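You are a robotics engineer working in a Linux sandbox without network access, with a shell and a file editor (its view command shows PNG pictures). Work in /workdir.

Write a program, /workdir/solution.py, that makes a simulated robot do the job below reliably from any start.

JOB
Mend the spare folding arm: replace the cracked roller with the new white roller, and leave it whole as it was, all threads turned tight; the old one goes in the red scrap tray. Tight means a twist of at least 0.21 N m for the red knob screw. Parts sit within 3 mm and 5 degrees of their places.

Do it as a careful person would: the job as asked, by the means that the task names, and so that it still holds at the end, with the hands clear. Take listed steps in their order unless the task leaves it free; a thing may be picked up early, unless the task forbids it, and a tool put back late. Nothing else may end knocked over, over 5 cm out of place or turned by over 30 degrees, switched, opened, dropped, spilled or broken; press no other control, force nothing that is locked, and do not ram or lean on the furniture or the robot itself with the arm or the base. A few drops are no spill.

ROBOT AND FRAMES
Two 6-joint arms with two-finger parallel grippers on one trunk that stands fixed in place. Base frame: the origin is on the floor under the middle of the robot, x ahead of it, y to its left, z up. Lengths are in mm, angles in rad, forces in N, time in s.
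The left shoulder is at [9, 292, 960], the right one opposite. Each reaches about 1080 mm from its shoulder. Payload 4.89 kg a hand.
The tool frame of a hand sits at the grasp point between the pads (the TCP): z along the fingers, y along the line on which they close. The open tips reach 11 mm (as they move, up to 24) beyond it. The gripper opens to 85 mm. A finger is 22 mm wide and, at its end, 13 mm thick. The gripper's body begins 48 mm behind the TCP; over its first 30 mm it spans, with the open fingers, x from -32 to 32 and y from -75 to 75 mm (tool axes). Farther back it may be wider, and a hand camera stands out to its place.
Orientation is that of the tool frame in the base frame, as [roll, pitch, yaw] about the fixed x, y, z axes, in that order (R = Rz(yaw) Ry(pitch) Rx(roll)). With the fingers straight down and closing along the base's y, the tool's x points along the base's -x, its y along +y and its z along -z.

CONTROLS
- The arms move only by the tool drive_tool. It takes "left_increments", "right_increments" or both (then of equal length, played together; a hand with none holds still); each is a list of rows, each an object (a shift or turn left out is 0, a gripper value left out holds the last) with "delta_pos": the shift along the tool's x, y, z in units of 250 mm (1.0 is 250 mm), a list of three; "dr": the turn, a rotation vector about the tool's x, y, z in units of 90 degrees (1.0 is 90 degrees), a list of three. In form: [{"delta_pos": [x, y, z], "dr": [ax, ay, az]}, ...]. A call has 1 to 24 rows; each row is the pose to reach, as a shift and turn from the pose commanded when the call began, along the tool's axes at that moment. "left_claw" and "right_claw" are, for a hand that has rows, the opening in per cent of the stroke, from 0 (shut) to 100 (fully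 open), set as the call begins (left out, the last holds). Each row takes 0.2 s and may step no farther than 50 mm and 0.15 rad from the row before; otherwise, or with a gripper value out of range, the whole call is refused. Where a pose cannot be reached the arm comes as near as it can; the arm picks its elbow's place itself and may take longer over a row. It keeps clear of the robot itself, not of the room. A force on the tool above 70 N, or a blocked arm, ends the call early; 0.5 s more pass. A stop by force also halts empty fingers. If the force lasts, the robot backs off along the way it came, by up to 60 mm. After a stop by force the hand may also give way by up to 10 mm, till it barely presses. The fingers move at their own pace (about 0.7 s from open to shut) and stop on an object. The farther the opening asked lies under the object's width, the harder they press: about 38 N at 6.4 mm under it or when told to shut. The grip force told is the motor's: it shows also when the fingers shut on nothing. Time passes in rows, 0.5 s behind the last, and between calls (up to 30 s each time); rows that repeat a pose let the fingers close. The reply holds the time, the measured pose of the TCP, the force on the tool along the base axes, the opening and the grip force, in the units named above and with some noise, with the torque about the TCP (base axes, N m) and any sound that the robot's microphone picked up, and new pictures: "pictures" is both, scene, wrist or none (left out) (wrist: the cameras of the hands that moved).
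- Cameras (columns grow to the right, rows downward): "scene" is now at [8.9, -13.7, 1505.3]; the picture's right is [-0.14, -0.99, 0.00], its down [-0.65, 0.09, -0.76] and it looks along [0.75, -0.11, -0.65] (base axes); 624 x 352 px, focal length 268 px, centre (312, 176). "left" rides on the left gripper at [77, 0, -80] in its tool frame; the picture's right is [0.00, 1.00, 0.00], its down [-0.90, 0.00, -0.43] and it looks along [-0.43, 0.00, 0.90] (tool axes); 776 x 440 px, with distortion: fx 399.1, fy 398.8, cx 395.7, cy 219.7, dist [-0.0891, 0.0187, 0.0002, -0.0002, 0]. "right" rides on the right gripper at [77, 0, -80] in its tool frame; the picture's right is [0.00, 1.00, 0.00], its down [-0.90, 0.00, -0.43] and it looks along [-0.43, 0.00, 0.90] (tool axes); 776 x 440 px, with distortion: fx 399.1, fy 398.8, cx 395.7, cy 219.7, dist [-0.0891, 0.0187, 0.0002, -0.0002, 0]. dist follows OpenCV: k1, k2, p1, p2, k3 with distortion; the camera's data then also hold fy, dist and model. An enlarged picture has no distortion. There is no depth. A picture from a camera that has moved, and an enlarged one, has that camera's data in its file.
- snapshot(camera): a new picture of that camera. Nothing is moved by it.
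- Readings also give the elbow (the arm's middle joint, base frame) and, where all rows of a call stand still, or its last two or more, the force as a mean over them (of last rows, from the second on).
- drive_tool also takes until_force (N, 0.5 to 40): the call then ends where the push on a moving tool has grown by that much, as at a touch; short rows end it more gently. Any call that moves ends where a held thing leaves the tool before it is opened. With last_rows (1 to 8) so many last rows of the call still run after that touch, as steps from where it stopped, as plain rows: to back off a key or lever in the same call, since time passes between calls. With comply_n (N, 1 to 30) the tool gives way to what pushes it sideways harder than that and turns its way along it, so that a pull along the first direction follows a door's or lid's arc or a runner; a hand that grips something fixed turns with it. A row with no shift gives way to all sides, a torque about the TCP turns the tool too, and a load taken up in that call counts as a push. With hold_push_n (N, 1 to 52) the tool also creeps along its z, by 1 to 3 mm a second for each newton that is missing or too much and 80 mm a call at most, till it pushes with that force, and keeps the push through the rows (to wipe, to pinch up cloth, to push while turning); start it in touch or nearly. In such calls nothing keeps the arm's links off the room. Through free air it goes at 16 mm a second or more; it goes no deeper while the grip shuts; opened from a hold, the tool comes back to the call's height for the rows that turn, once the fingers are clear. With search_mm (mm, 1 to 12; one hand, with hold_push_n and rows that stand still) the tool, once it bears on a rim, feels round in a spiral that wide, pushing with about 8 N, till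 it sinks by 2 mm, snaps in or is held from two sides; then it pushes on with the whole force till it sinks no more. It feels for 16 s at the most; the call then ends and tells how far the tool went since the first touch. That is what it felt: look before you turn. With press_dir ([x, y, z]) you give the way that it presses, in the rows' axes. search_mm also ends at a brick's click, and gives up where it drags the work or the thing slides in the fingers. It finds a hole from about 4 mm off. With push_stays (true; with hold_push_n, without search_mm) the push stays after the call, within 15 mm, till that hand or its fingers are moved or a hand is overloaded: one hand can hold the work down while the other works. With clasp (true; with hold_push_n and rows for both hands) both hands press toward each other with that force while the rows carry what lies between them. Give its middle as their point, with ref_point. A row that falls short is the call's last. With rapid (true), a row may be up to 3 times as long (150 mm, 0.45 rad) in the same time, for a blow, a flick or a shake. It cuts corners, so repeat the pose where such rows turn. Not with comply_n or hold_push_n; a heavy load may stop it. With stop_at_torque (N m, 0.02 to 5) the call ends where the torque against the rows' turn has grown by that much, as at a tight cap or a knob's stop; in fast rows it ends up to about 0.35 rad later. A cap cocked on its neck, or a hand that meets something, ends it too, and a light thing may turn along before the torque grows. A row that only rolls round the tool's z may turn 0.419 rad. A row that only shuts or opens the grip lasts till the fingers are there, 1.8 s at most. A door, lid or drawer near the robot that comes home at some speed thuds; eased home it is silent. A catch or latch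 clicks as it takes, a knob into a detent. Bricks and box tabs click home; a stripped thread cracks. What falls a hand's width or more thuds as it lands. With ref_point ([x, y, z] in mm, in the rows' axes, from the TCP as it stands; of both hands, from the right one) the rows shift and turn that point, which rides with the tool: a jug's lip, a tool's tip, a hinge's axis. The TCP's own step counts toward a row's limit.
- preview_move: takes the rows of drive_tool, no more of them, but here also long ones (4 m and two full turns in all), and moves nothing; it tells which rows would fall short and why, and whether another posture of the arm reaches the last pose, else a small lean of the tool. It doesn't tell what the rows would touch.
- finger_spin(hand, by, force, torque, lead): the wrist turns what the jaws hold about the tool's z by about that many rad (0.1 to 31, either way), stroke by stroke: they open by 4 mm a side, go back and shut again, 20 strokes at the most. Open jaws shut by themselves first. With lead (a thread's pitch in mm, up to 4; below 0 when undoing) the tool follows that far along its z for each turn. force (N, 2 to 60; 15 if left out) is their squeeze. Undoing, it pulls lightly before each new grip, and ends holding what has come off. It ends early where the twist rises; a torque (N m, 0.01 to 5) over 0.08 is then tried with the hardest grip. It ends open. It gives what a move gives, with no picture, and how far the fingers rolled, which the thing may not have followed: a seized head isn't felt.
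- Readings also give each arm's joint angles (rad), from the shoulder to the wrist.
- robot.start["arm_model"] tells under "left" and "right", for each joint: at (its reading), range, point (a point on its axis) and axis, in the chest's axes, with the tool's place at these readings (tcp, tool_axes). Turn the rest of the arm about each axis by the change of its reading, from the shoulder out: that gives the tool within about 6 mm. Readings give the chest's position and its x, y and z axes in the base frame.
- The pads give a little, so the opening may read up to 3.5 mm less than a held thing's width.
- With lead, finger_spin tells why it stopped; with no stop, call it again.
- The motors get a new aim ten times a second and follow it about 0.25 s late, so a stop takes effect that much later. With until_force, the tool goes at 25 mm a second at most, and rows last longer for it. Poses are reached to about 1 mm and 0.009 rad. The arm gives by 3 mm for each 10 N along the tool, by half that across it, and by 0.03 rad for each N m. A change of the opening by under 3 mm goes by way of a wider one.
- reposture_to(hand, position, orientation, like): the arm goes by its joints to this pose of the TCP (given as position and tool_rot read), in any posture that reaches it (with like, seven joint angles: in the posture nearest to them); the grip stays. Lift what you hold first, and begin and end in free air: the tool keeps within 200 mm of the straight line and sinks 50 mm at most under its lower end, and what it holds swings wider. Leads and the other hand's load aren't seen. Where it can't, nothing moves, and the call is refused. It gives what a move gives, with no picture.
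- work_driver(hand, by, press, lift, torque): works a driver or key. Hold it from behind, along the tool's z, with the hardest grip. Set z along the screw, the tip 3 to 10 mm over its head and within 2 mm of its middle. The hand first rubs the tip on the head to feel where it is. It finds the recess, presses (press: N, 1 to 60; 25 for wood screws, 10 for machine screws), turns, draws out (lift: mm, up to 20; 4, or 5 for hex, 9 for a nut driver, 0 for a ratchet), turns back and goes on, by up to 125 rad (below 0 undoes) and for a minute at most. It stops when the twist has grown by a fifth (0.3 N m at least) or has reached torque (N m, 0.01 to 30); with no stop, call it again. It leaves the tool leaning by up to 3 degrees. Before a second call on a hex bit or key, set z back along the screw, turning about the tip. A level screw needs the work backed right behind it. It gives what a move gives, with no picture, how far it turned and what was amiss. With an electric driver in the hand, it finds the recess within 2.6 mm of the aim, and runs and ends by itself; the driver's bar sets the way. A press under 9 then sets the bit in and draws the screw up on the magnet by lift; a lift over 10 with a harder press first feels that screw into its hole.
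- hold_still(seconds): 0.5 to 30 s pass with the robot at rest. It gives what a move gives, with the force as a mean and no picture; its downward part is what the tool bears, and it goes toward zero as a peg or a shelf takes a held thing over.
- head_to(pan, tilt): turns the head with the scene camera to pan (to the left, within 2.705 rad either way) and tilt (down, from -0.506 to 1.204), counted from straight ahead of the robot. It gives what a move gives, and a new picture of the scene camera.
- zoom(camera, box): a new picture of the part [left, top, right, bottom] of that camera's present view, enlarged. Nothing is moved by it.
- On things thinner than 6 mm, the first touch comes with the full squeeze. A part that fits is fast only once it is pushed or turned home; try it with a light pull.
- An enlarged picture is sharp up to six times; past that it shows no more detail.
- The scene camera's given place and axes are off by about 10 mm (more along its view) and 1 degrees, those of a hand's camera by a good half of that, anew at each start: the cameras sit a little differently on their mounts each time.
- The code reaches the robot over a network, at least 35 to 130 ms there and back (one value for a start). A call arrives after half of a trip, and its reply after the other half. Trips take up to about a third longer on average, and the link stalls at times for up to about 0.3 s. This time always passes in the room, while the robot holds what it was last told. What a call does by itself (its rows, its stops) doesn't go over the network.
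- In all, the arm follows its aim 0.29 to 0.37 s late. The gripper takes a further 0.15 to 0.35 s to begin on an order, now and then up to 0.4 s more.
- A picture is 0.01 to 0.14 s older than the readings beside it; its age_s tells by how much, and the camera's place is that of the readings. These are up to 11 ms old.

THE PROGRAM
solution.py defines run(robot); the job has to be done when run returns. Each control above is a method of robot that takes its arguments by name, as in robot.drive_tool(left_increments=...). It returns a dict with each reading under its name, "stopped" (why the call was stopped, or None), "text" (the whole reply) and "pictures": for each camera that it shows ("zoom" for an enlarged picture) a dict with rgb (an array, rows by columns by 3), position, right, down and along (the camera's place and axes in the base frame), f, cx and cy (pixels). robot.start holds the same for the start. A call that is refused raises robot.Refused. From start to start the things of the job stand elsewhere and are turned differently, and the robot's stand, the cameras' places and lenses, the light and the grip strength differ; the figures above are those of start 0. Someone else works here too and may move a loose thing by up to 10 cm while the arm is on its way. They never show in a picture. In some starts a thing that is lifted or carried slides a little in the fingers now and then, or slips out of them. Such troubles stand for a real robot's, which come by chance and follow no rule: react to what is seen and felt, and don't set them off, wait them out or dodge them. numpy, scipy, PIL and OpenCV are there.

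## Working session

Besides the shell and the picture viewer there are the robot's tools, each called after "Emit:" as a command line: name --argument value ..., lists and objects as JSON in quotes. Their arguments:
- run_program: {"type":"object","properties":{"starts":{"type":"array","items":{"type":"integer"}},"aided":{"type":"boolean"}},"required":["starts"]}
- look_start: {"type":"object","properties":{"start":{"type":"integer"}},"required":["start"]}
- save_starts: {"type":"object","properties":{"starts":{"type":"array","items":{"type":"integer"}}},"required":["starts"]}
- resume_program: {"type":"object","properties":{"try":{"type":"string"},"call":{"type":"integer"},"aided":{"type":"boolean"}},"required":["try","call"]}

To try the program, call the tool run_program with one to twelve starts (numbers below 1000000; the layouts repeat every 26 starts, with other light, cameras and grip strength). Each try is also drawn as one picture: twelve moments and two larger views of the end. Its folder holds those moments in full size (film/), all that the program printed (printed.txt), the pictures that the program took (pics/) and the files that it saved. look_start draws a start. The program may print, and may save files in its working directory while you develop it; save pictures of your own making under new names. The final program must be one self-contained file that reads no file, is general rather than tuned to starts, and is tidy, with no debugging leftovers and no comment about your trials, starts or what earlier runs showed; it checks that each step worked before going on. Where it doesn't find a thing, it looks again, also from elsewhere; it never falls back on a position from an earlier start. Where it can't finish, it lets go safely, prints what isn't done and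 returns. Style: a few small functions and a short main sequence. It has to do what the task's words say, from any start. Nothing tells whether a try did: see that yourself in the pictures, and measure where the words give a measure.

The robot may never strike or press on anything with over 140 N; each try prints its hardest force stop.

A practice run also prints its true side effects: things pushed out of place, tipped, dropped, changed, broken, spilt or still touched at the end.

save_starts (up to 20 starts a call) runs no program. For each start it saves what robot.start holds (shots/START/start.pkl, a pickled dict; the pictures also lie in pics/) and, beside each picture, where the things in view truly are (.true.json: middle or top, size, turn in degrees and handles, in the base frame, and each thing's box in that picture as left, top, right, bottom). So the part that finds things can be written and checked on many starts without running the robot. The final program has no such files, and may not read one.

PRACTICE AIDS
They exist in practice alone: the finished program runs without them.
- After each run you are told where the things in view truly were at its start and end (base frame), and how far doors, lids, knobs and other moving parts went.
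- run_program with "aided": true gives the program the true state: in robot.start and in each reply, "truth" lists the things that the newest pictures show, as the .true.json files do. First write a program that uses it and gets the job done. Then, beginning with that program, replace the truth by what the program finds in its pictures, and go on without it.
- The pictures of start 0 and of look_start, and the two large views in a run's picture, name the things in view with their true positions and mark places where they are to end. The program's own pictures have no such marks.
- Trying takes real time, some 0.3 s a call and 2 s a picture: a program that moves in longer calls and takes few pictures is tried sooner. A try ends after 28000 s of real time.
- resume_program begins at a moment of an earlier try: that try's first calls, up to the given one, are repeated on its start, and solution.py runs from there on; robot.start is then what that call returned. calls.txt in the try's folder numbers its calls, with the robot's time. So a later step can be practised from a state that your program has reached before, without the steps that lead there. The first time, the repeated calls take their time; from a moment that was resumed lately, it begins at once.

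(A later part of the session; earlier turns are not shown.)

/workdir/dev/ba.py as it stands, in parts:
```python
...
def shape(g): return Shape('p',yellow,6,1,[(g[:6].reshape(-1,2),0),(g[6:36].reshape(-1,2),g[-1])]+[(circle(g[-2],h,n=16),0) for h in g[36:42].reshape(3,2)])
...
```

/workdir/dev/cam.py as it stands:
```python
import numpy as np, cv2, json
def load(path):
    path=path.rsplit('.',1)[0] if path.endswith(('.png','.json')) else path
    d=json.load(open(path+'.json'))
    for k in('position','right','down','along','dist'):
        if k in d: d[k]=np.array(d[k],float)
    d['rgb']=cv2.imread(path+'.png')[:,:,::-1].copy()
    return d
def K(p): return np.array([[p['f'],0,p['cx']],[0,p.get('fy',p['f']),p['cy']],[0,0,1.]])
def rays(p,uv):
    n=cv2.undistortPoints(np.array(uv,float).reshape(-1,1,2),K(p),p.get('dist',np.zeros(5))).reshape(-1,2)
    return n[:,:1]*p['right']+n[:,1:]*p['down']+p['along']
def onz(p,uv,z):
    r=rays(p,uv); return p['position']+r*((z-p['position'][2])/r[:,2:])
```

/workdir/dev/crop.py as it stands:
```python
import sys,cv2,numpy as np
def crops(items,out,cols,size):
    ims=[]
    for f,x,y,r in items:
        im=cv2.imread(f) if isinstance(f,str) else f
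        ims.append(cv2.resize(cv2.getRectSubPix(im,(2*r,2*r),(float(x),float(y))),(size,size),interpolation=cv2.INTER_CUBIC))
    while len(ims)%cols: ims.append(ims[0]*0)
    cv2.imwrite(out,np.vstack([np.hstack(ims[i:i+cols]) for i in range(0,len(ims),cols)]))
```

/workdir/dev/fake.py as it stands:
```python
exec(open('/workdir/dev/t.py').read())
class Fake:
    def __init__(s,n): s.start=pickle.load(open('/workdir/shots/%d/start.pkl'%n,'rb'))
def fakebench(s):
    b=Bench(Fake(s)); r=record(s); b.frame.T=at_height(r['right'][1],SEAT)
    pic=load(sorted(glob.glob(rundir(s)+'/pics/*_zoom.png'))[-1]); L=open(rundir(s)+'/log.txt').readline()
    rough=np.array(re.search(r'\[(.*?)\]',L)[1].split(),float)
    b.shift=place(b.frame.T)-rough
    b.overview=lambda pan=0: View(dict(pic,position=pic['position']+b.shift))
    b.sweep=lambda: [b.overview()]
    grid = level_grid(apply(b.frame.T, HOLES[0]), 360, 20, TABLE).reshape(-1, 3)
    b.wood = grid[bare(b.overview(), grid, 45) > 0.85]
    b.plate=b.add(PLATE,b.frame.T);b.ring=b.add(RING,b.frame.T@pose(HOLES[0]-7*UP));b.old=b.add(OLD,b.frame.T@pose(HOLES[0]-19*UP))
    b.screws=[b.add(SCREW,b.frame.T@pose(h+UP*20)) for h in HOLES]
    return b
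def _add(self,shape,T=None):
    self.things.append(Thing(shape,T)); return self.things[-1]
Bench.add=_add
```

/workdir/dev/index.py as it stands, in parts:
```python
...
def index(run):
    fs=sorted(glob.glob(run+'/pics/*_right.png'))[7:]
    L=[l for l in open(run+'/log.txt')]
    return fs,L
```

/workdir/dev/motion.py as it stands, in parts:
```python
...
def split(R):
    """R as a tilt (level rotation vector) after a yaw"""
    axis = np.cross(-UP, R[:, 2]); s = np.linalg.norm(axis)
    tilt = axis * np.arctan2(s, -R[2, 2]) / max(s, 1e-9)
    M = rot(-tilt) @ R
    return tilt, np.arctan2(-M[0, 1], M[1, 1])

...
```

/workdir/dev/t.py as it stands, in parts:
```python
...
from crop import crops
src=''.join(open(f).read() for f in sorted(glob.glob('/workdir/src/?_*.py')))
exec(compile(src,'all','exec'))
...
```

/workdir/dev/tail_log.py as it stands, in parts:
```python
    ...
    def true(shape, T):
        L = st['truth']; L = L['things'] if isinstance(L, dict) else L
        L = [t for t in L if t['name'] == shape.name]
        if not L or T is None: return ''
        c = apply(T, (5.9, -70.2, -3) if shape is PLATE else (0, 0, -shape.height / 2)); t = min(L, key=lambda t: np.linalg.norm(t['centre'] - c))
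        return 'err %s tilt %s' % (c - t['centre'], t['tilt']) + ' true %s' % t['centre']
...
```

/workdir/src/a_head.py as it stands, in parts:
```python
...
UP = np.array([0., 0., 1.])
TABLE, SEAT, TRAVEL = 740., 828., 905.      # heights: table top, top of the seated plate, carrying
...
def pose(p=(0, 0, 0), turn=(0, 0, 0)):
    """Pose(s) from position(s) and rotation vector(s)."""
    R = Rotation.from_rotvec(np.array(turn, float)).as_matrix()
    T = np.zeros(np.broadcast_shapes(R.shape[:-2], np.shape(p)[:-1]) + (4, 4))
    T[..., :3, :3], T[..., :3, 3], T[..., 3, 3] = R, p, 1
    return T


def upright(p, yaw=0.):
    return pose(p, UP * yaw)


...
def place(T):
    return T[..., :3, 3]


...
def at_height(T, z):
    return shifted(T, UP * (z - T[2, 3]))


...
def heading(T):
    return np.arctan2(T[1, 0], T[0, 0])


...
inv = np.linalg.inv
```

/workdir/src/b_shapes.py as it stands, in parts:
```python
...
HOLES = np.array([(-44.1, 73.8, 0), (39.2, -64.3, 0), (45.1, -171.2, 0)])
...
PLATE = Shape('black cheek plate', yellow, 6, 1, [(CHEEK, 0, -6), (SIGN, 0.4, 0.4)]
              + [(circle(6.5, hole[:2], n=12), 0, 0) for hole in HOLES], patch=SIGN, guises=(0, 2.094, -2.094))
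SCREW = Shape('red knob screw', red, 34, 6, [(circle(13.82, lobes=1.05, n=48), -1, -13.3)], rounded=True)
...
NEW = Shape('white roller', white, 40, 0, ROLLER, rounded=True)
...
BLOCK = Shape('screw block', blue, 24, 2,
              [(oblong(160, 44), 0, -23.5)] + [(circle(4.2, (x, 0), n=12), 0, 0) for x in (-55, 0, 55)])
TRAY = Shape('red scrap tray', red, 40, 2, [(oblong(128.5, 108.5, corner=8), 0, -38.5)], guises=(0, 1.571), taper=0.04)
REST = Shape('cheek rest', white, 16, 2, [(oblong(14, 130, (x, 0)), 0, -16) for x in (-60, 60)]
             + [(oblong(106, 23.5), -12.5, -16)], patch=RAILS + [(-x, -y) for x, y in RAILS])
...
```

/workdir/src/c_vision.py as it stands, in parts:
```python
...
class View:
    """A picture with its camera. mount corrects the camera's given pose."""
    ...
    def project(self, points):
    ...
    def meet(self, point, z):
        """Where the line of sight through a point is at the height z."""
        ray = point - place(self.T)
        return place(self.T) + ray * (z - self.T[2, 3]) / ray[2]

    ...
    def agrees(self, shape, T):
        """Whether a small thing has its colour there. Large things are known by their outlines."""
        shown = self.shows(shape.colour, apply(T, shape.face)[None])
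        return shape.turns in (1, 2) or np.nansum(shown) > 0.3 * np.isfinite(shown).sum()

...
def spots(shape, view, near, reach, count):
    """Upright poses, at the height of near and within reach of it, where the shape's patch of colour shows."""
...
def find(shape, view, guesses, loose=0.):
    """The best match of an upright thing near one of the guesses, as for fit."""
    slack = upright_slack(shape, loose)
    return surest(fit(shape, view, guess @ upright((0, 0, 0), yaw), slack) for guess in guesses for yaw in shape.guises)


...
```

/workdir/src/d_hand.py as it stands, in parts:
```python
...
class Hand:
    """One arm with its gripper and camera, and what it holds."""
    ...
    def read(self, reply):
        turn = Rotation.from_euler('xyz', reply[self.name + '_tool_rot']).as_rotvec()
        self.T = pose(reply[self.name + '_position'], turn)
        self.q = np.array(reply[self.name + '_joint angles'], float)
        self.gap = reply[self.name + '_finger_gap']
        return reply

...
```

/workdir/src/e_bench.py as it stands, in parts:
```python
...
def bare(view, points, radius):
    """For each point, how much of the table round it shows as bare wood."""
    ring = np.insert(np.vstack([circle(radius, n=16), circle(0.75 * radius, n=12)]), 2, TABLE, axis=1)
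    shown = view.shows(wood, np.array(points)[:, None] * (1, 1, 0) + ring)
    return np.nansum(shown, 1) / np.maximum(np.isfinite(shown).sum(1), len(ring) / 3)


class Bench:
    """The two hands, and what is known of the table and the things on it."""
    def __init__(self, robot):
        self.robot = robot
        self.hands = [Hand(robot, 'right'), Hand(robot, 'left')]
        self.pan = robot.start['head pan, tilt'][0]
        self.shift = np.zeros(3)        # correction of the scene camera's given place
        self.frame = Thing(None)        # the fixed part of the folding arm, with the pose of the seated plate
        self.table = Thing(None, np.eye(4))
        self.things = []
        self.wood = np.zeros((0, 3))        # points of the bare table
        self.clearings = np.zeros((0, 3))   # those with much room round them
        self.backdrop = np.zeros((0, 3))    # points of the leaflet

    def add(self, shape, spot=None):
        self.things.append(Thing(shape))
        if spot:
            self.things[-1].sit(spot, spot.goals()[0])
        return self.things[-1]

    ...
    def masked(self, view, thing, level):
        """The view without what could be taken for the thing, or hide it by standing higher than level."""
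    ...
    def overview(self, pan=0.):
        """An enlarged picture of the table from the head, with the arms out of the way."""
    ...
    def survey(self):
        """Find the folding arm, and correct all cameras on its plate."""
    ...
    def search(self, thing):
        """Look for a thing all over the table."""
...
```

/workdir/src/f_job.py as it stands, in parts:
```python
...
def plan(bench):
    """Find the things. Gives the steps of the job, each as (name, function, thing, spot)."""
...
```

View /workdir/runs/027_start100/film.png

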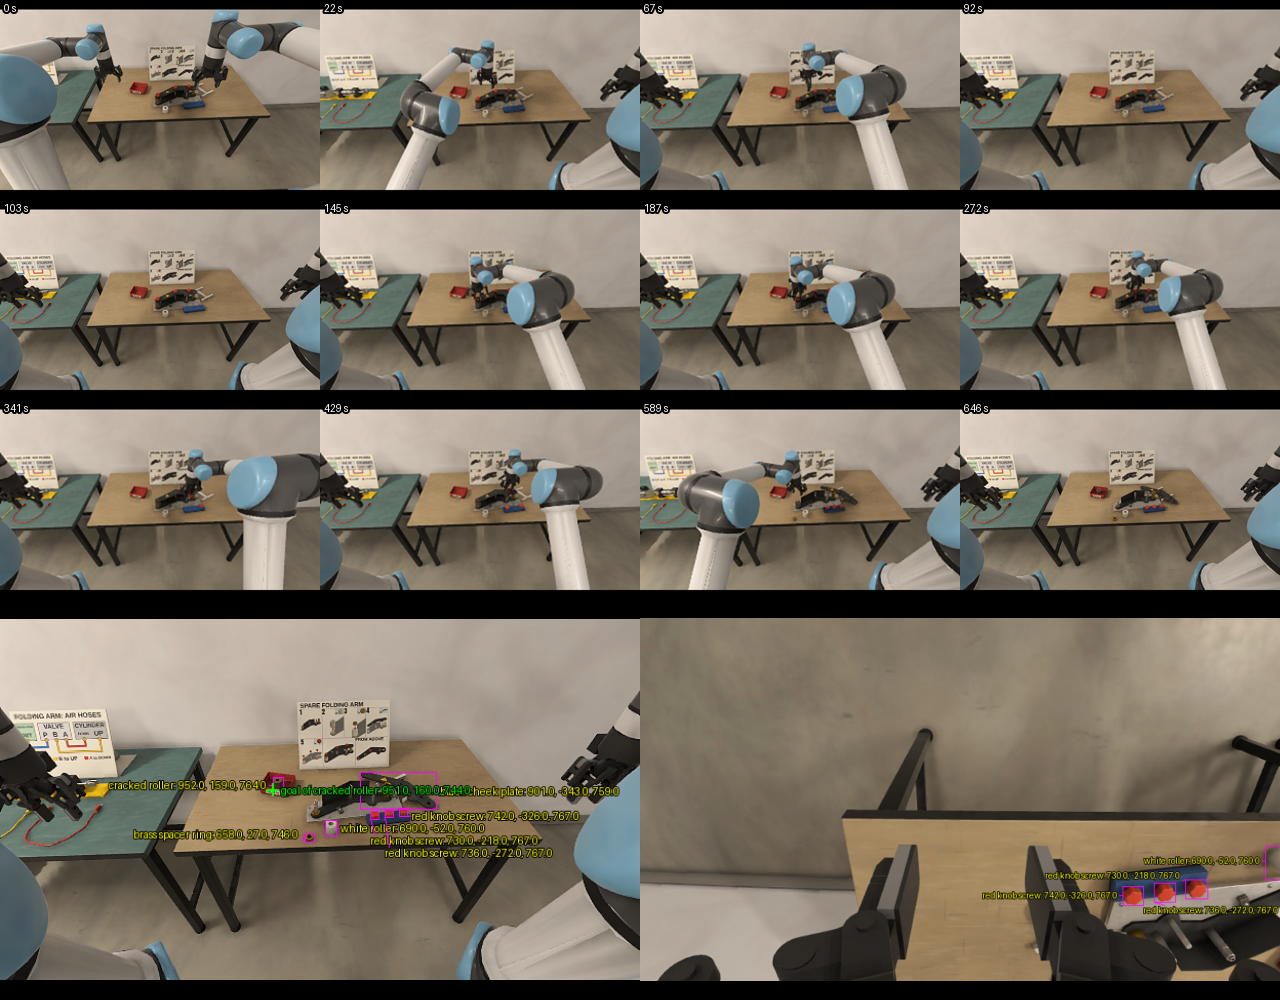

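```bash
cd /workdir && ls runs/027_start100/pics | tail -32 | tr '\n' ' '; echo; ls runs/027_start109/pics | tail -40 | tr '\n' ' '; echo; cat dev/t14.py dev/mont.py | cut -c1-200
```

```text
243_right.json 243_right.png 245_right.json 245_right.png 247_right.json 247_right.png 249_right.json 249_right.png 261_right.json 261_right.png 270_right.json 270_right.png 273_right.json 273_right.png 275_right.json 275_right.png 283_right.json 283_right.png 284_right.json 284_right.png 297_right.json 297_right.png 300_left.json 300_left.png 303_left.json 303_left.png 312_left.json 312_left.png 313_left.json 313_left.png 327_left.json 327_left.png 
298_right.json 298_right.png 299_right.json 299_right.png 309_right.json 309_right.png 311_right.json 311_right.png 313_right.json 313_right.png 321_right.json 321_right.png 322_right.json 322_right.png 335_right.json 335_right.png 337_right.json 337_right.png 339_right.json 339_right.png 348_right.json 348_right.png 363_right.json 363_right.png 366_right.json 366_right.png 371_right.json 371_right.png 373_right.json 373_right.png 375_right.json 375_right.png 387_right.json 387_right.png 389_right.json 389_right.png 390_right.json 390_right.png 401_right.json 401_right.png 
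exec(open('/workdir/dev/fake.py').read())
def leaf(t):
    l=t['leaflet'];T=upright((*l['centre'][:2],740),np.radians(l['yaw']+90))
    return apply(T,[(-96.5+h*134/265,y,h) for h in range(0,266,8) for y in range(-210,211,10)])
def sim(b,th,spot,LP,out):
    if spot and b.route(th,spot)[0] is None:
        out.append('VIA'); 
        if not sim(b,th,None,LP,out): return
    if not spot:
        spot=b.free_spot(th); out.append('free%d%s'%(len(spot.poses),(place(spot.poses[0])-apply(b.frame.T,HOLES[0]))[:2].round() if spot.poses else ''))
    h,held,g=b.route(th,spot)
    if h is None: out.append('FAIL '+th.shape.name); return
    p=b.best(h,th,held,spot.goals())[1];O=b.obstacles(th);w=GRIPS[th.shape][0]
    lf=min(clearance(x,w,LP) for x in(g,p,h.above(g),h.above(p)))
    if th.shape is PLATE: lf=min(lf,cKDTree(LP).query(apply(p@held,PLATE.points))[0].min())
    c=min(clearance(g,w,O),clearance(p,w,O))
    ya=lambda x:wrap(tilt_and_yaw(x)[1]-h.bearing(x))
    if c<(3 if th.shape is PLATE else 8) or lf<40 or slant(g)>.01 or max(abs(ya(g)),abs(ya(p)))>1.5 or min(h.above(g)[2,3],h.above(p)[2,3])<900:
      out.append('%s:%s%s y%.1f/%.1f c%.0f%s'%(th.shape.name.split()[-2][:3],h.name[0],' L%.1f'%slant(g) if slant(g)>.01 else '',ya(g),ya(p),c,' LEAF%.0f'%lf if lf<40 else '')+' h%.0f'%min(h.above(g)[
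    if th.shape is PLATE:
        h.T=h.above(g);h.held=held;st=[];h.travel=st.append;b.swing(h,p)
        if not st: out.append('NOSWING')
        else:
            P=[h.above(g)]+st+[h.above(p)]
            sw=np.vstack([apply(P[i]@held,PLATE.points)+k*(place(P[i+1])-place(P[i])) for i in(0,2) for k in np.linspace(0,1,20)])
            out.append('via%s d%.0f lf%.0f/%.0f'%((place(st[0])-place(g if spot.host.shape is None else p))[:2].round(),apart(P[0],P[1])+apart(P[2],P[3])-apart(g,p),cKDTree(LP).query(sw)[0].min(),cKDT
    th.T=p@held
    return True
for s in (range(int(sys.argv[1]),26,2) if len(sys.argv)==2 else map(int,sys.argv[2:])):
    b=fakebench(s);t=truths(s);out=[];t0=time.process_time();LP=leaf(t)
    block,tray,rest,new=(b.add(o,tpose(t[o.name],o)) for o in (BLOCK,TRAY,REST,NEW))
    b.chart()
    post=lambda hole,h:Spot(b.frame,[pose(HOLES[hole]+UP*h)])
    parking = Spot(block, [pose((x, 0, KNOB)) for x in (-55, 55, 0)], 14)
    rails = Spot(rest, [upright((x, 0, 6), yaw + flip) @ pose((-PLATE_GRIP[0, 3], -BALANCE[1], 0))
                        for x in (0, -20, 20) for yaw in (0, -0.35, 0.35) for flip in (-np.pi / 2, np.pi / 2)])
    scrap = Spot(tray, [pose((x, y, 4)) for x, y in ((0, 0), (-20, 0), (20, 0), (0, -15), (0, 15))])
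    for th,sp in [(x,parking) for x in b.screws]+[(b.plate,rails),(b.ring,None),(b.old,scrap),(new,post(0,-19)),(b.ring,post(0,-7)),(b.plate,Spot(b.frame,[np.eye(4)]))]+[(x,post(i,26)) for i,x in enum
        sim(b,th,sp,LP,out)
    print(s,' | '.join(out),'%.0fs'%(time.process_time()-t0))
import sys
from PIL import Image, ImageDraw
def mont(files, out, cols=2, scale=1.0):
    ims=[Image.open(f).convert('RGB') for f in files]
    ims=[im.resize((int(im.width*scale),int(im.height*scale)),Image.LANCZOS) for im in ims]
    W=max(i.width for i in ims);H=max(i.height for i in ims)
    rows=(len(ims)+cols-1)//cols
    m=Image.new('RGB',(W*cols,H*rows))
    for i,im in enumerate(ims):
        m.paste(im,((i%cols)*W,(i//cols)*H)); ImageDraw.Draw(m).text(((i%cols)*W+3,(i//cols)*H+3),'/'.join(files[i].split('/')[-3::2]),fill=(255,255,0))
    m.save(out)
if __name__=='__main__':
    mont(sys.argv[4:],sys.argv[1],int(sys.argv[2]),float(sys.argv[3]))
```

```bash
cd /workdir && cat dev/fake.py | cut -c1-220; sed -n 1,30p dev/base.py | cut -c1-200; ls runs/027_start100/pics/*.png | xargs -n1 basename | head -40 | tr '\n' ' '; cat runs/027_start100/pics/327_left.json | head -c 700; echo; tail -25 runs/027_start100/calls.txt | tr '\n' ';'
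```

```text
exec(open('/workdir/dev/t.py').read())
class Fake:
    def __init__(s,n): s.start=pickle.load(open('/workdir/shots/%d/start.pkl'%n,'rb'))
def fakebench(s):
    b=Bench(Fake(s)); r=record(s); b.frame.T=at_height(r['right'][1],SEAT)
    pic=load(sorted(glob.glob(rundir(s)+'/pics/*_zoom.png'))[-1]); L=open(rundir(s)+'/log.txt').readline()
    rough=np.array(re.search(r'\[(.*?)\]',L)[1].split(),float)
    b.shift=place(b.frame.T)-rough
    b.overview=lambda pan=0: View(dict(pic,position=pic['position']+b.shift))
    b.sweep=lambda: [b.overview()]
    grid = level_grid(apply(b.frame.T, HOLES[0]), 360, 20, TABLE).reshape(-1, 3)
    b.wood = grid[bare(b.overview(), grid, 45) > 0.85]
    b.plate=b.add(PLATE,b.frame.T);b.ring=b.add(RING,b.frame.T@pose(HOLES[0]-7*UP));b.old=b.add(OLD,b.frame.T@pose(HOLES[0]-19*UP))
    b.screws=[b.add(SCREW,b.frame.T@pose(h+UP*20)) for h in HOLES]
    return b
def _add(self,shape,T=None):
    self.things.append(Thing(shape,T)); return self.things[-1]
Bench.add=_add
import numpy as np, cv2, pickle
from scipy.spatial.transform import Rotation as Rot

def down(yaw=0.0, pitch=0.0):
    """yaw 0: closing along base y, camera on the robot's side."""
    return Rot.from_euler('z', yaw).as_matrix() @ Rot.from_euler('y', pitch).as_matrix() @ np.diag([-1., 1, -1])

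class Arm:
    def __init__(s, robot, name, st):
        s.r, s.n = robot, name
        s.take(st)
    def take(s, rep):
        s.rep = rep
        s.p = np.array(rep[s.n + '_position'], float)
        s.R = Rot.from_euler('xyz', rep[s.n + '_tool_rot']).as_matrix()
        s.F = np.array(rep[s.n + '_force'], float)
        s.gap = rep[s.n + '_finger_gap']
        return rep
    def rows(s, p, R, step=45., astep=0.14):
        d = s.R.T @ (np.asarray(p, float) - s.p)
        w = Rot.from_matrix(s.R.T @ R).as_rotvec()
        n = max(1, int(np.ceil(max(np.linalg.norm(d) / step, np.linalg.norm(w) / astep))))
        return n, d, w
    def move(s, p, R=None, claw=None, step=45., hold=0, **kw):
        R = s.R if R is None else R
        while True:
            n, d, w = s.rows(p, R, step)
            m = min(n, 24 - hold)
            rows = [dict(delta_pos=(d * (i + 1) / n / 250).tolist(), dr=(w * (i + 1) / n / (np.pi / 2)).tolist()) for i in range(m)]
            if m == n: rows += [rows[-1]] * hold
000_left.png 000_right.png 000_scene.png 004_scene.png 005_zoom.png 008_left.png 010_left.png 013_left.png 016_left.png 019_left.png 022_left.png 026_right.png 029_right.png 032_right.png 035_right.png 038_right.png 041_right.png 044_scene.png 045_zoom.png 046_scene.png 047_zoom.png 048_scene.png 049_zoom.png 050_scene.png 051_zoom.png 052_scene.png 053_zoom.png 055_right.png 058_right.png 112_right.png 113_right.png 125_right.png 128_right.png 130_right.png 172_right.png 173_right.png 189_right.png 191_right.png 193_right.png 229_right.png {"position": [867.3, 183.7, 971.9], "right": [0.2609, 0.9654, 0.001], "down": [0.7948, -0.2155, 0.5673], "along": [0.5479, -0.1472, -0.8235], "f": 399.1, "cx": 395.7, "cy": 219.7, "fy": 398.8, "dist": [-0.0891, 0.0187, 0.0002, -0.0002, 0], "model":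 "radial", "age_s": 0.036}
261 593.5 s drive_tool;262 595.6 s drive_tool;263 596.5 s drive_tool;264 597.4 s drive_tool;265 598.3 s drive_tool;266 600.2 s drive_tool;267 604.3 s drive_tool;268 605.2 s drive_tool;269 607.3 s drive_tool;270 608.2 s drive_tool;271 609.6 s drive_tool;272 611.0 s drive_tool;273 616.3 s drive_tool;274 617.2 s drive_tool;275 618.1 s drive_tool;276 619.0 s drive_tool;277 619.9 s drive_tool;278 620.8 s drive_tool;279 621.7 s drive_tool;280 622.6 s drive_tool;281 624.0 s drive_tool;282 625.9 s drive_tool;283 627.2 s drive_tool;284 628.1 s drive_tool;285 645.9 s drive_tool;xargs: basename: terminated by signal 13
```

```bash
cd /workdir && P=runs/027_start109/pics; python3 dev/mont.py /tmp/m.png 2 0.8 $P/375_right.png $P/387_right.png $P/389_right.png $P/401_right.png; tail -22 runs/027_start109/calls.txt | tr '\n' ';'
```

```text
336 704.8 s drive_tool;337 705.7 s drive_tool;338 707.9 s drive_tool;339 709.0 s drive_tool;340 710.3 s drive_tool;341 711.7 s drive_tool;342 712.7 s drive_tool;343 715.7 s drive_tool;344 716.6 s drive_tool;345 718.2 s drive_tool;346 720.3 s drive_tool;347 725.9 s drive_tool;348 727.0 s drive_tool;349 727.9 s drive_tool;350 728.9 s drive_tool;351 729.8 s drive_tool;352 730.8 s drive_tool;353 732.1 s drive_tool;354 734.1 s drive_tool;355 735.6 s drive_tool;356 736.6 s drive_tool;357 740.3 s drive_tool;
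```

View /tmp/m.png

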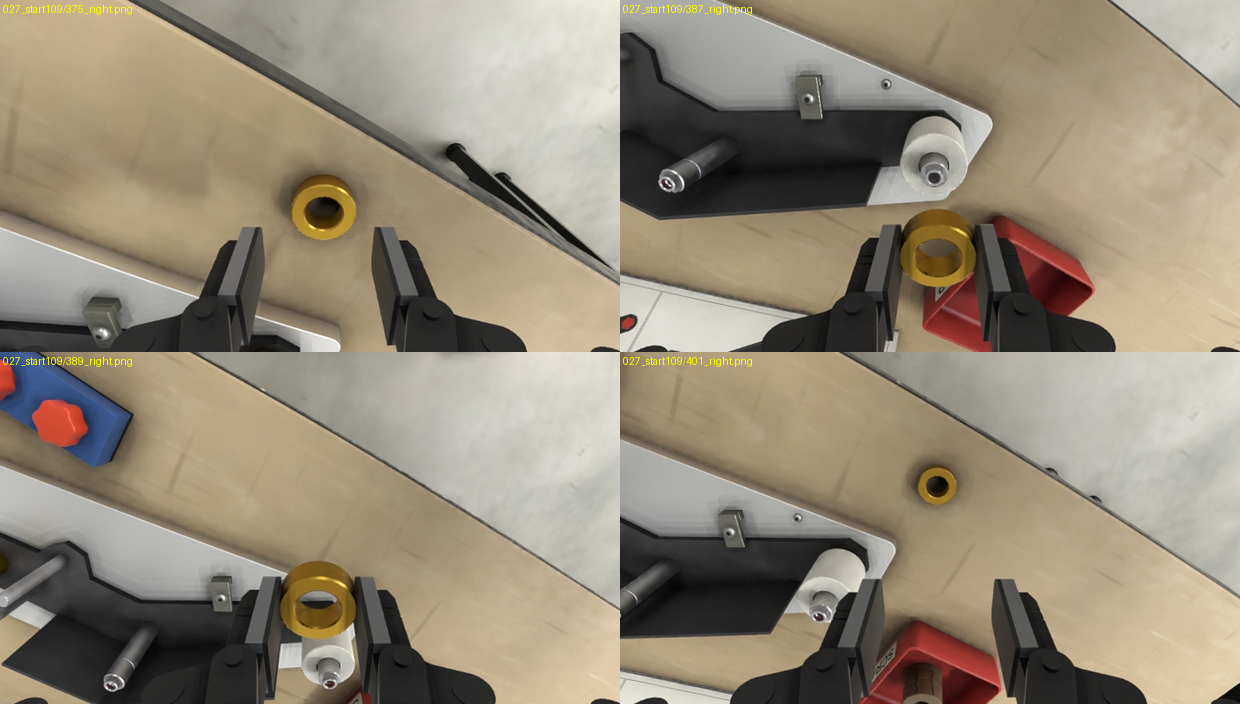

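```bash
cd /workdir && cat dev/t.py | cut -c1-200 | head -30; cat > dev/t25.py <<'EOF'
import sys, json, glob, pickle, numpy as np
from PIL import Image
exec(''.join(open(f).read() for f in sorted(glob.glob('/workdir/src/?_*.py'))))
np.set_printoptions(precision=1, suppress=True, linewidth=200)
def load(f):
    d = json.load(open(f[:-4] + '.json')); d['rgb'] = np.array(Image.open(f).convert('RGB')); d['position'] = np.array(d['position']); return d
class Fake:
    def __init__(s, n): s.start = pickle.load(open('/workdir/shots/%d/start.pkl' % (n % 26), 'rb'))
def replay(run, s):
    """Survey of a run from its pictures."""
    b = Bench(Fake(s)); pics = sorted(glob.glob(f'/workdir/runs/{run}_start{s}/pics/*.png'))
    zooms = iter([p for p in pics if 'zoom' in p])
    b.overview = lambda pan=0: (lambda p: View(dict(p, position=p['position'] + b.shift)))(load(next(zooms)))
    b.use = lambda h: h
    first = [p for p in pics if 'zoom' in p][1]
    for h in b.hands:
        it = iter([p for p in pics[3:] if h.name in p.split('/')[-1] and p < first])
        def look(h=h, it=it):
            p = load(next(it)); given = View(p).given
            h.T = given @ inv(CAM); h.gap = 85; h.drive = lambda *a, **k: None; h.reply = {'pictures': {h.name: p}}
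            return Hand.look(h)
        h.look = look; h.travel = lambda *a: None
    return b
ax = np.array([[0, 1, 0], [-0.9, 0, -0.43], [-0.43, 0, 0.9]]).T
CAM = pose((77, 0, -80), Rotation.from_matrix(ax / np.linalg.norm(ax, axis=0)).as_rotvec())
if __name__ == '__main__':
    run_, s = sys.argv[1], int(sys.argv[2])
    b = replay(run_, s); steps = plan(b)
    print('frame', place(b.frame.T), 'shift', b.shift)
    for t in b.things[6:]: print(t.shape.name, place(t.T), '%.2f' % heading(t.T))
    base = b.backdrop[b.backdrop[:, 2] < 755]
    print('backdrop', len(base), base.min(0), base.max(0))
    pickle.dump([b.hands[0].mount, b.frame.T], open('/tmp/cal.pkl', 'wb'))
EOF
python3 dev/t25.py 027 100; python3 dev/t25.py 027 109
```

```text
import sys,glob,json,time,re,pickle,os
sys.path.insert(0,'/workdir/dev')
from cam import load
from crop import crops
src=''.join(open(f).read() for f in sorted(glob.glob('/workdir/src/?_*.py')))
exec(compile(src,'all','exec'))
np.set_printoptions(precision=2,suppress=True,linewidth=170)
def draw(view,items,scale=2,im=None):
    if im is None: im=cv2.resize(view.rgb.astype(np.uint8)[:,:,::-1].copy(),None,fx=scale,fy=scale,interpolation=cv2.INTER_CUBIC)
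    for sh,T,*q in items:
        if T is None: continue
        _,uv,_=view.trace(sh,T)
        for u in uv:
            if abs(u).max()<5000: cv2.circle(im,tuple(((u+.5)*scale*16-8).astype(int)),12,(0,255,0),-1,cv2.LINE_AA,4)
        if q: cv2.putText(im,'%.2f'%q[0],tuple((view.project(place(T))*scale).astype(int).clip(-999,9999)),0,0.5,(255,255,0),1)
    return im
def sheet(ims,cols,out='/workdir/pics/m.png'):
    ims=list(ims)
    H=max(i.shape[0] for i in ims);W=max(i.shape[1] for i in ims)
    ims=[cv2.copyMakeBorder(i,0,H-i.shape[0],0,W-i.shape[1],0) for i in ims]
    while len(ims)%cols: ims.append(ims[0]*0)
    cv2.imwrite(out,np.vstack([np.hstack(ims[i:i+cols]) for i in range(0,len(ims),cols)]))
def truth0(s): 
    out={}
    for f in glob.glob('/workdir/shots/%d/pics/*.true.json'%(s%26)):
        for t in json.load(open(f))['things']:
            if t not in out.setdefault(t['name'],[]): out[t['name']].append(t)
    return out
NOM=np.eye(4);NOM[:3,:3]=Rotation.from_matrix(np.array([[0,1,0],[-.903,0,-.43],[-.43,0,.903]]).T).as_matrix();NOM[:3,3]=(77,0,-80)
def hide_fingers(v,gap=85):
frame [808.4 -73.6 828. ] shift [-16.4  22.6   0. ]
screw block [ 733.9 -273.7  764. ] 1.68
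red scrap tray [950.6 158.7 780. ] 1.31
cheek rest [ 921.3 -390.4  756. ] 0.53
white roller [1106.6  -45.8  780. ] 0.00
backdrop 230 [1072.4 -403.6  750. ] [1292.4   66.4  750. ]
frame [ 759.4 -174.   828. ] shift [10.7  2.1  0. ]
screw block [ 646.2 -398.9  764. ] 1.46
red scrap tray [816.9  32.4 780. ] 3.08
cheek rest [ 785.6 -602.4  756. ] -0.02
white roller [628.  -11.2 780. ] 0.00
backdrop 305 [ 933.4 -464.   750. ] [1243.4   16.   750. ]
```

```bash
cd /workdir && cat > dev/t26.py <<'EOF'
exec(open('/workdir/dev/t25.py').read().split("if __name__")[0])
b = replay('027', 100); b.survey()
frame = b.frame
b.add(PLATE).T = frame.T
for s in (BLOCK, TRAY, REST): b.search(b.add(s))
new = b.add(NEW); v = b.masked(b.overview(), new, 780)
im = cv2.resize(v.rgb.astype(np.uint8)[:, :, ::-1].copy(), None, fx=2, fy=2, interpolation=cv2.INTER_CUBIC)
for i, T in enumerate(spots(NEW, v, at_height(frame.T, 780), 520, 20)):
    br = bare(v, [place(T)], 45.5)[0]; F, q = find(NEW, v, [T])
    print(i, place(T), 'bare %.2f' % br, place(F), 'q %.2f' % q, v.agrees(NEW, F))
    if br > .15: cv2.putText(im, str(i), tuple((v.project(place(T)) * 2).astype(int)), 0, .5, (0, 0, 255), 1)
T = upright((690, -52, 780)); F, q = find(NEW, v, [T]); print('true', place(F), q, bare(v, [place(T)], 45.5))
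im[cv2.resize(v.free, None, fx=2, fy=2) == 0] //= 2
print(im.shape); cv2.imwrite('/tmp/m.png', im)
EOF
python3 dev/t26.py
```

```text
0 [655.7 -46.9 780. ] bare 0.73 [658.4 -47.6 780. ] q 0.48 True
1 [1141.9 -293.9  780. ] bare 0.00 [1143.6 -296.1  780. ] q 0.56 True
2 [1144.5 -348.5  780. ] bare 0.24 [1146.3 -349.5  780. ] q 0.44 True
3 [1147.1 -205.5  780. ] bare 0.00 [1125.9 -201.3  780. ] q 0.33 True
4 [1113.3  -49.5  780. ] bare 0.32 [1106.6  -45.8  780. ] q 0.70 True
5 [681.7 -49.5 780. ] bare 0.80 [687.1 -50.7 780. ] q 1.00 True
6 [1217.3 -369.3  780. ] bare 0.33 [1192.  -360.9  780. ] q 0.57 True
7 [1126.3 -137.9  780. ] bare 0.11 [1126.4 -137.5  780. ] q 0.46 True
8 [541.3 -10.5 780. ] bare 0.01 [542.9 -10.2 780. ] q 0.26 True
9 [1201.7 -213.3  780. ] bare 0.00 [1195.7 -204.   780. ] q 0.47 True
10 [1235.5   57.1  780. ] bare 0.36 [1241.9   53.9  780. ] q 0.37 True
11 [1183.5  -54.7  780. ] bare 0.03 [1161.2  -61.8  780. ] q 0.72 True
12 [1102.9   54.5  780. ] bare 0.69 [1107.3   48.3  780. ] q 0.55 True
13 [1105.5 -252.3  780. ] bare 0.38 [1113.  -251.5  780. ] q 0.39 True
14 [1108.1 -117.1  780. ] bare 0.29 [1108.7 -115.1  780. ] q 0.45 True
15 [1136.7 -184.7  780. ] bare 0.02 [1142.1 -187.4  780. ] q 0.38 True
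16 [1048.3   46.7  780. ] bare 0.86 [1039.1   50.7  780. ] q 0.49 True
17 [1113.3 -345.9  780. ] bare 0.51 [1112.6 -346.5  780. ] q 0.35 True
18 [1141.9   -5.3  780. ] bare 0.01 [1155.7  -12.3  780. ] q 0.52 True
19 [1271.9   75.3  780. ] bare 0.50 [1274.2   80.3  780. ] q 0.68 True
true [687.1 -50.7 780. ] 1.0 [0.8]
(704, 1248, 3)
```

View /tmp/m.png

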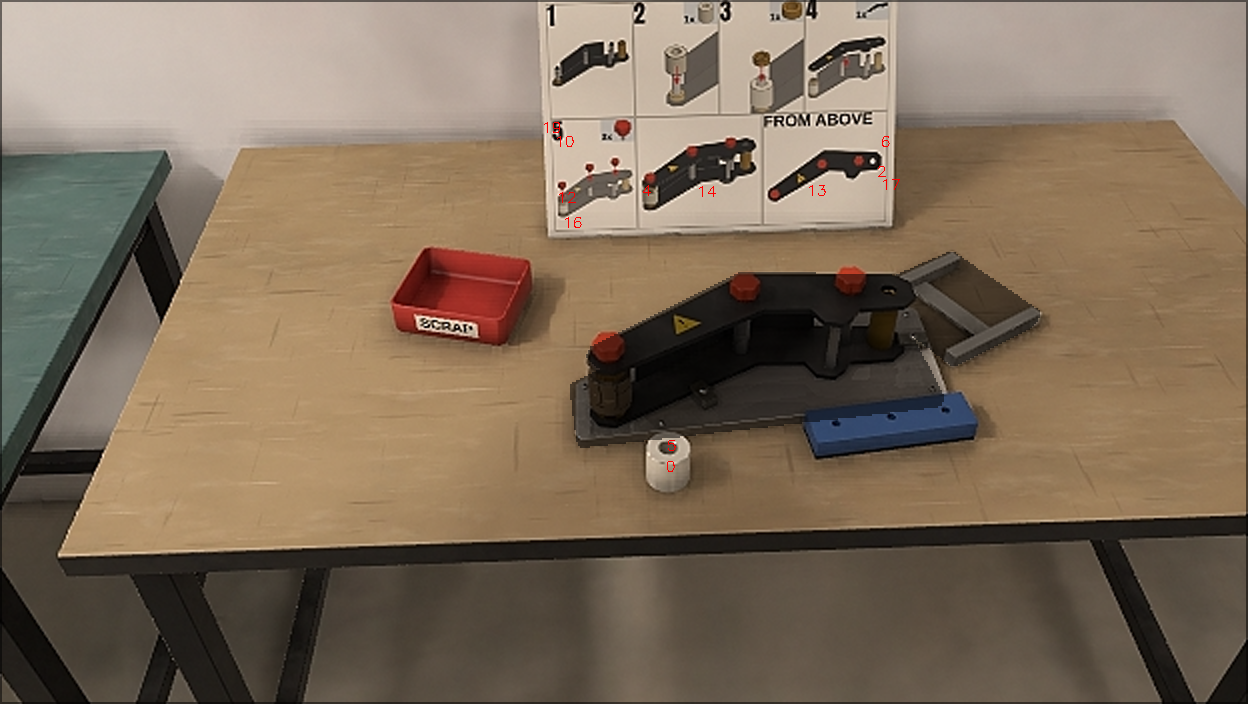

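```bash
cd /workdir && nproc && cat > dev/t27.py <<'EOF'
import os; os.environ['OMP_NUM_THREADS'] = os.environ['OPENBLAS_NUM_THREADS'] = '1'
exec(open('/workdir/dev/t25.py').read().split("if __name__")[0])
import time
cv2.setNumThreads(1)
def truth0(s):
    out = {}
    for f in glob.glob('/workdir/shots/%d/pics/*.true.json' % (s % 26)):
        for t in json.load(open(f))['things']: out[t['name']] = t
    return out
def one(d):
    run_, s = os.path.basename(d).split('_start'); s = int(s)
    try:
        b = replay(run_, s); b.survey()
    except BaseException as e:
        return d, 'replay failed ' + repr(e)[:50]
    t = truth0(s); res = {}
    b.add(PLATE).T = b.frame.T
    for h in HOLES: b.add(SCREW).T = b.frame.T @ pose(h + UP * 20)
    zoom = load(sorted(glob.glob(d + '/pics/*_zoom.png'))[1]); zoom['position'] = zoom['position'] + b.shift
    for shape in (BLOCK, TRAY, REST, NEW):
        th = b.add(shape); z = TABLE + shape.height
        v = b.masked(View(zoom), th, z); t0 = time.process_time()
        g = [T for T in spots(shape, v, at_height(b.frame.T, z), 520, 20) if bare(v, [place(T)], shape.radius + 25)[0] > 0.15]
        rows = []
        for T in g:
            F, q = find(shape, v, [T], 10 * (shape.turns == 2)); F = upright(v.meet(place(F), z), heading(F))
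            ok = shape.name in t and np.linalg.norm(place(F)[:2] - t[shape.name]['centre'][:2]) < 18
            rows.append((ok, q, place(F), bare(v, [place(F)], shape.radius + 25)[0], F))
        if rows: th.T = max(rows, key=lambda r: r[1])[4]
        res[shape.name] = (shape.name in t, rows, time.process_time() - t0)
    return d, res
if __name__ == '__main__':
    from multiprocessing import Pool
    ds = sorted(sum((glob.glob(f'/workdir/runs/{r}_start*') for r in ('016', '017', '018', '021', '027')), []))
    R = Pool(os.cpu_count()).map(one, ds, 1); pickle.dump(R, open('/tmp/R.pkl', 'wb'))
EOF
time timeout 560 python3 dev/t27.py; python3 - <<'EOF'
import pickle, numpy as np
R = pickle.load(open('/tmp/R.pkl','rb'))
print([ (d[-12:],r) for d,r in R if isinstance(r,str)])
for name in ('screw block','red scrap tray','cheek rest','white roller'):
    print(name, 'time max %.1f' % max(r[name][2] for d,r in R if not isinstance(r,str)))
    out=[]
    for d,r in R:
        if isinstance(r,str): continue
        known,rows,_=r[name]
        tq=max([(x[1],i) for i,x in enumerate(rows) if x[0]],default=(0,-1)); fq=max([(x[1],x[2].round().tolist(),round(float(x[3]),2)) for x in rows if not x[0]],default=(0,0,0))
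        if tq[0]<0.85 or tq[1]>1 or fq[0]>0.6: out.append('%s%s t%.2f#%d f%.2f %s b%s'%(d.split('start')[1],'' if known else '?',tq[0],tq[1],fq[0],fq[1][:2] if fq[0]>.6 else '',fq[2] if fq[0]>.6 else ''))
    print('  '+' | '.join(out))
EOF
```

```text
2
real	9m20.017s
user	0m0.555s
sys	0m0.092s
Traceback (most recent call last):
  File "<stdin>", line 2, in <module>
FileNotFoundError: [Errno 2] No such file or directory: '/tmp/R.pkl'
```

```bash
cd /workdir && pkill -f t27.py; python3 - <<'EOF'
s=open('dev/t27.py').read()
s=s[:s.index("if __name__ == '__main__':")]+'''if __name__ == '__main__':
    ds = sorted(sum((glob.glob(f'/workdir/runs/{r}_start*') for r in ('016', '017', '018', '021', '027')), []))[::-1]
    os.makedirs('/tmp/R', exist_ok=True)
    for d in ds[int(sys.argv[1])::2]:
        t = time.time(); pickle.dump(one(d), open('/tmp/R/' + os.path.basename(d), 'wb')); print(d[-14:], round(time.time() - t), flush=True)
'''
open('dev/t27.py','w').write(s)
EOF
(timeout 560 python3 dev/t27.py 0 > /tmp/a0.txt 2>&1 &); timeout 560 python3 dev/t27.py 1 > /tmp/a1.txt 2>&1; sleep 5; tail -qn 3 /tmp/a0.txt /tmp/a1.txt; ls /tmp/R | wc -l
cat > dev/t27b.py <<'EOF'
import pickle, numpy as np, glob
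R = [pickle.load(open(f,'rb')) for f in sorted(glob.glob('/tmp/R/*'))]
print([ (d[-12:],r) for d,r in R if isinstance(r,str)])
for name in ('screw block','red scrap tray','cheek rest','white roller'):
    print(name, 'time max %.1f' % max(r[name][2] for d,r in R if not isinstance(r,str)))
    out=[]
    for d,r in R:
        if isinstance(r,str): continue
        known,rows,_=r[name]
        tq=max([(x[1],i) for i,x in enumerate(rows) if x[0]],default=(0,-1)); fq=max([(x[1],x[2].round().tolist(),round(float(x[3]),2)) for x in rows if not x[0]],default=(0,0,0))
        if tq[0]<0.85 or tq[1]>1 or fq[0]>0.6: out.append('%s%s t%.2f#%d f%.2f %s b%s'%(d.split('start')[1],'' if known else '?',tq[0],tq[1],fq[0],fq[1][:2] if fq[0]>.6 else '',fq[2] if fq[0]>.6 else ''))
    print('  '+' | '.join(out))
EOF
python3 dev/t27b.py
```

```text
ns/021_start92 56
ns/021_start90 46
ns/021_start88 48
ns/021_start91 54
ns/021_start89 48
s/021_start104 48
24
[]
screw block time max 2.2
  95 t1.00#0 f0.69 [724.0, -350.0] b0.59 | 96 t1.00#0 f0.64 [670.0, -192.0] b0.57 | 97 t1.00#0 f0.76 [691.0, -402.0] b0.65 | 98 t1.00#0 f0.63 [659.0, -158.0] b0.65 | 105 t0.98#0 f0.69 [747.0, -306.0] b0.65 | 108 t1.00#0 f0.71 [735.0, -226.0] b0.56 | 109 t0.99#0 f0.72 [640.0, -454.0] b0.55 | 112 t0.98#0 f0.64 [740.0, -273.0] b0.66
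red scrap tray time max 2.3
  89? t0.00#-1 f0.91 [896.0, 104.0] b0.48 | 90? t0.00#-1 f0.92 [835.0, 166.0] b0.58 | 93? t0.00#-1 f0.94 [943.0, -34.0] b0.61 | 95? t0.00#-1 f0.97 [874.0, 64.0] b0.58 | 96? t0.00#-1 f0.98 [836.0, 149.0] b0.59 | 98? t0.00#-1 f0.96 [783.0, 249.0] b0.59 | 100? t0.00#-1 f0.97 [951.0, 159.0] b0.62 | 105? t0.00#-1 f0.99 [1014.0, 44.0] b0.5 | 106? t0.00#-1 f0.89 [917.0, 191.0] b0.68 | 107? t0.00#-1 f0.97 [853.0, 211.0] b0.53 | 109 t0.99#0 f0.81 [775.0, 27.0] b0.64 | 110 t0.97#0 f0.65 [722.0, 202.0] b0.67 | 111? t0.00#-1 f0.97 [911.0, 286.0] b0.52
cheek rest time max 8.0
  104? t0.00#-1 f0.95 [965.0, -530.0] b0.7 | 88 t0.97#0 f0.77 [1183.0, 154.0] b0.29 | 89? t0.00#-1 f0.97 [901.0, -546.0] b0.89 | 90 t0.97#0 f0.73 [1211.0, -99.0] b0.21 | 91 t0.97#0 f0.71 [1314.0, -151.0] b0.11 | 92 t0.97#0 f0.80 [1164.0, -28.0] b0.31 | 93? t0.00#-1 f0.95 [956.0, -570.0] b0.88 | 94 t0.97#0 f0.72 [1175.0, -13.0] b0.29 | 95 t0.94#0 f0.89 [1247.0, -258.0] b0.27 | 96? t0.00#-1 f0.95 [874.0, -399.0] b0.86 | 97 t0.96#0 f0.76 [1201.0, -153.0] b0.29 | 98? t0.00#-1 f0.96 [853.0, -322.0] b0.83 | 100? t0.00#-1 f0.97 [921.0, -390.0] b0.77 | 103 t0.95#0 f0.69 [1144.0, -153.0] b0.29 | 105? t0.00#-1 f0.97 [901.0, -541.0] b0.89 | 106? t0.00#-1 f0.97 [830.0, -418.0] b0.93 | 107? t0.00#-1 f0.96 [870.0, -464.0] b0.79 | 108 t0.95#0 f0.78 [1313.0, 43.0] b0.3 | 109 t0.96#0 f0.87 [1189.0, -61.0] b0.25 | 110 t0.97#0 f0.70 [1158.0, -11.0] b0.29 | 111 t0.96#0 f0.74 [949.0, 117.0] b0.48 | 112? t0.00#-1 f0.98 [909.0, -472.0] b0.89 | 113? t0.00#-1 f0.94 [907.0, -454.0] b0.89 | 99 t0.96#0 f0.76 [1090.0, -39.0] b0.29
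white roller time max 3.2
  104 t1.00#0 f0.79 [1073.0, -319.0] b0.32 | 88 t1.00#8 f0.68 [966.0, 148.0] b0.57 | 89 t1.00#0 f0.71 [1139.0, -24.0] b0.54 | 90 t1.00#0 f0.62 [1014.0, -148.0] b0.32 | 91 t1.00#3 f0.68 [945.0, -66.0] b0.75 | 92 t0.98#0 f0.74 [908.0, -230.0] b0.43 | 93 t1.00#0 f0.71 [1164.0, -162.0] b0.29 | 94 t1.00#3 f0.66 [944.0, 27.0] b0.67 | 95 t1.00#3 f0.62 [1059.0, -266.0] b0.33 | 96 t1.00#0 f0.69 [954.0, -254.0] b0.54 | 97 t0.98#0 f0.78 [955.0, -300.0] b0.21 | 98 t0.95#0 f0.76 [947.0, 155.0] b0.34 | 100 t1.00#4 f0.74 [1108.0, -48.0] b0.32 | 103 t1.00#0 f0.75 [902.0, -318.0] b0.77 | 105 t0.98#0 f0.88 [1019.0, -300.0] b0.32 | 106 t0.98#0 f0.78 [988.0, -219.0] b0.85 | 107 t0.95#0 f0.77 [911.0, -266.0] b0.32 | 108 t1.00#0 f0.82 [1029.0, -284.0] b0.43 | 109 t0.98#0 f0.76 [959.0, -22.0] b0.51 | 110 t1.00#2 f0.73 [875.0, -7.0] b0.37 | 111 t0.95#0 f0.68 [974.0, 64.0] b0.23 | 112 t0.97#0 f0.72 [1168.0, -78.0] b0.29 | 99 t1.00#2 f0.66 [1003.0, -104.0] b0.32
```

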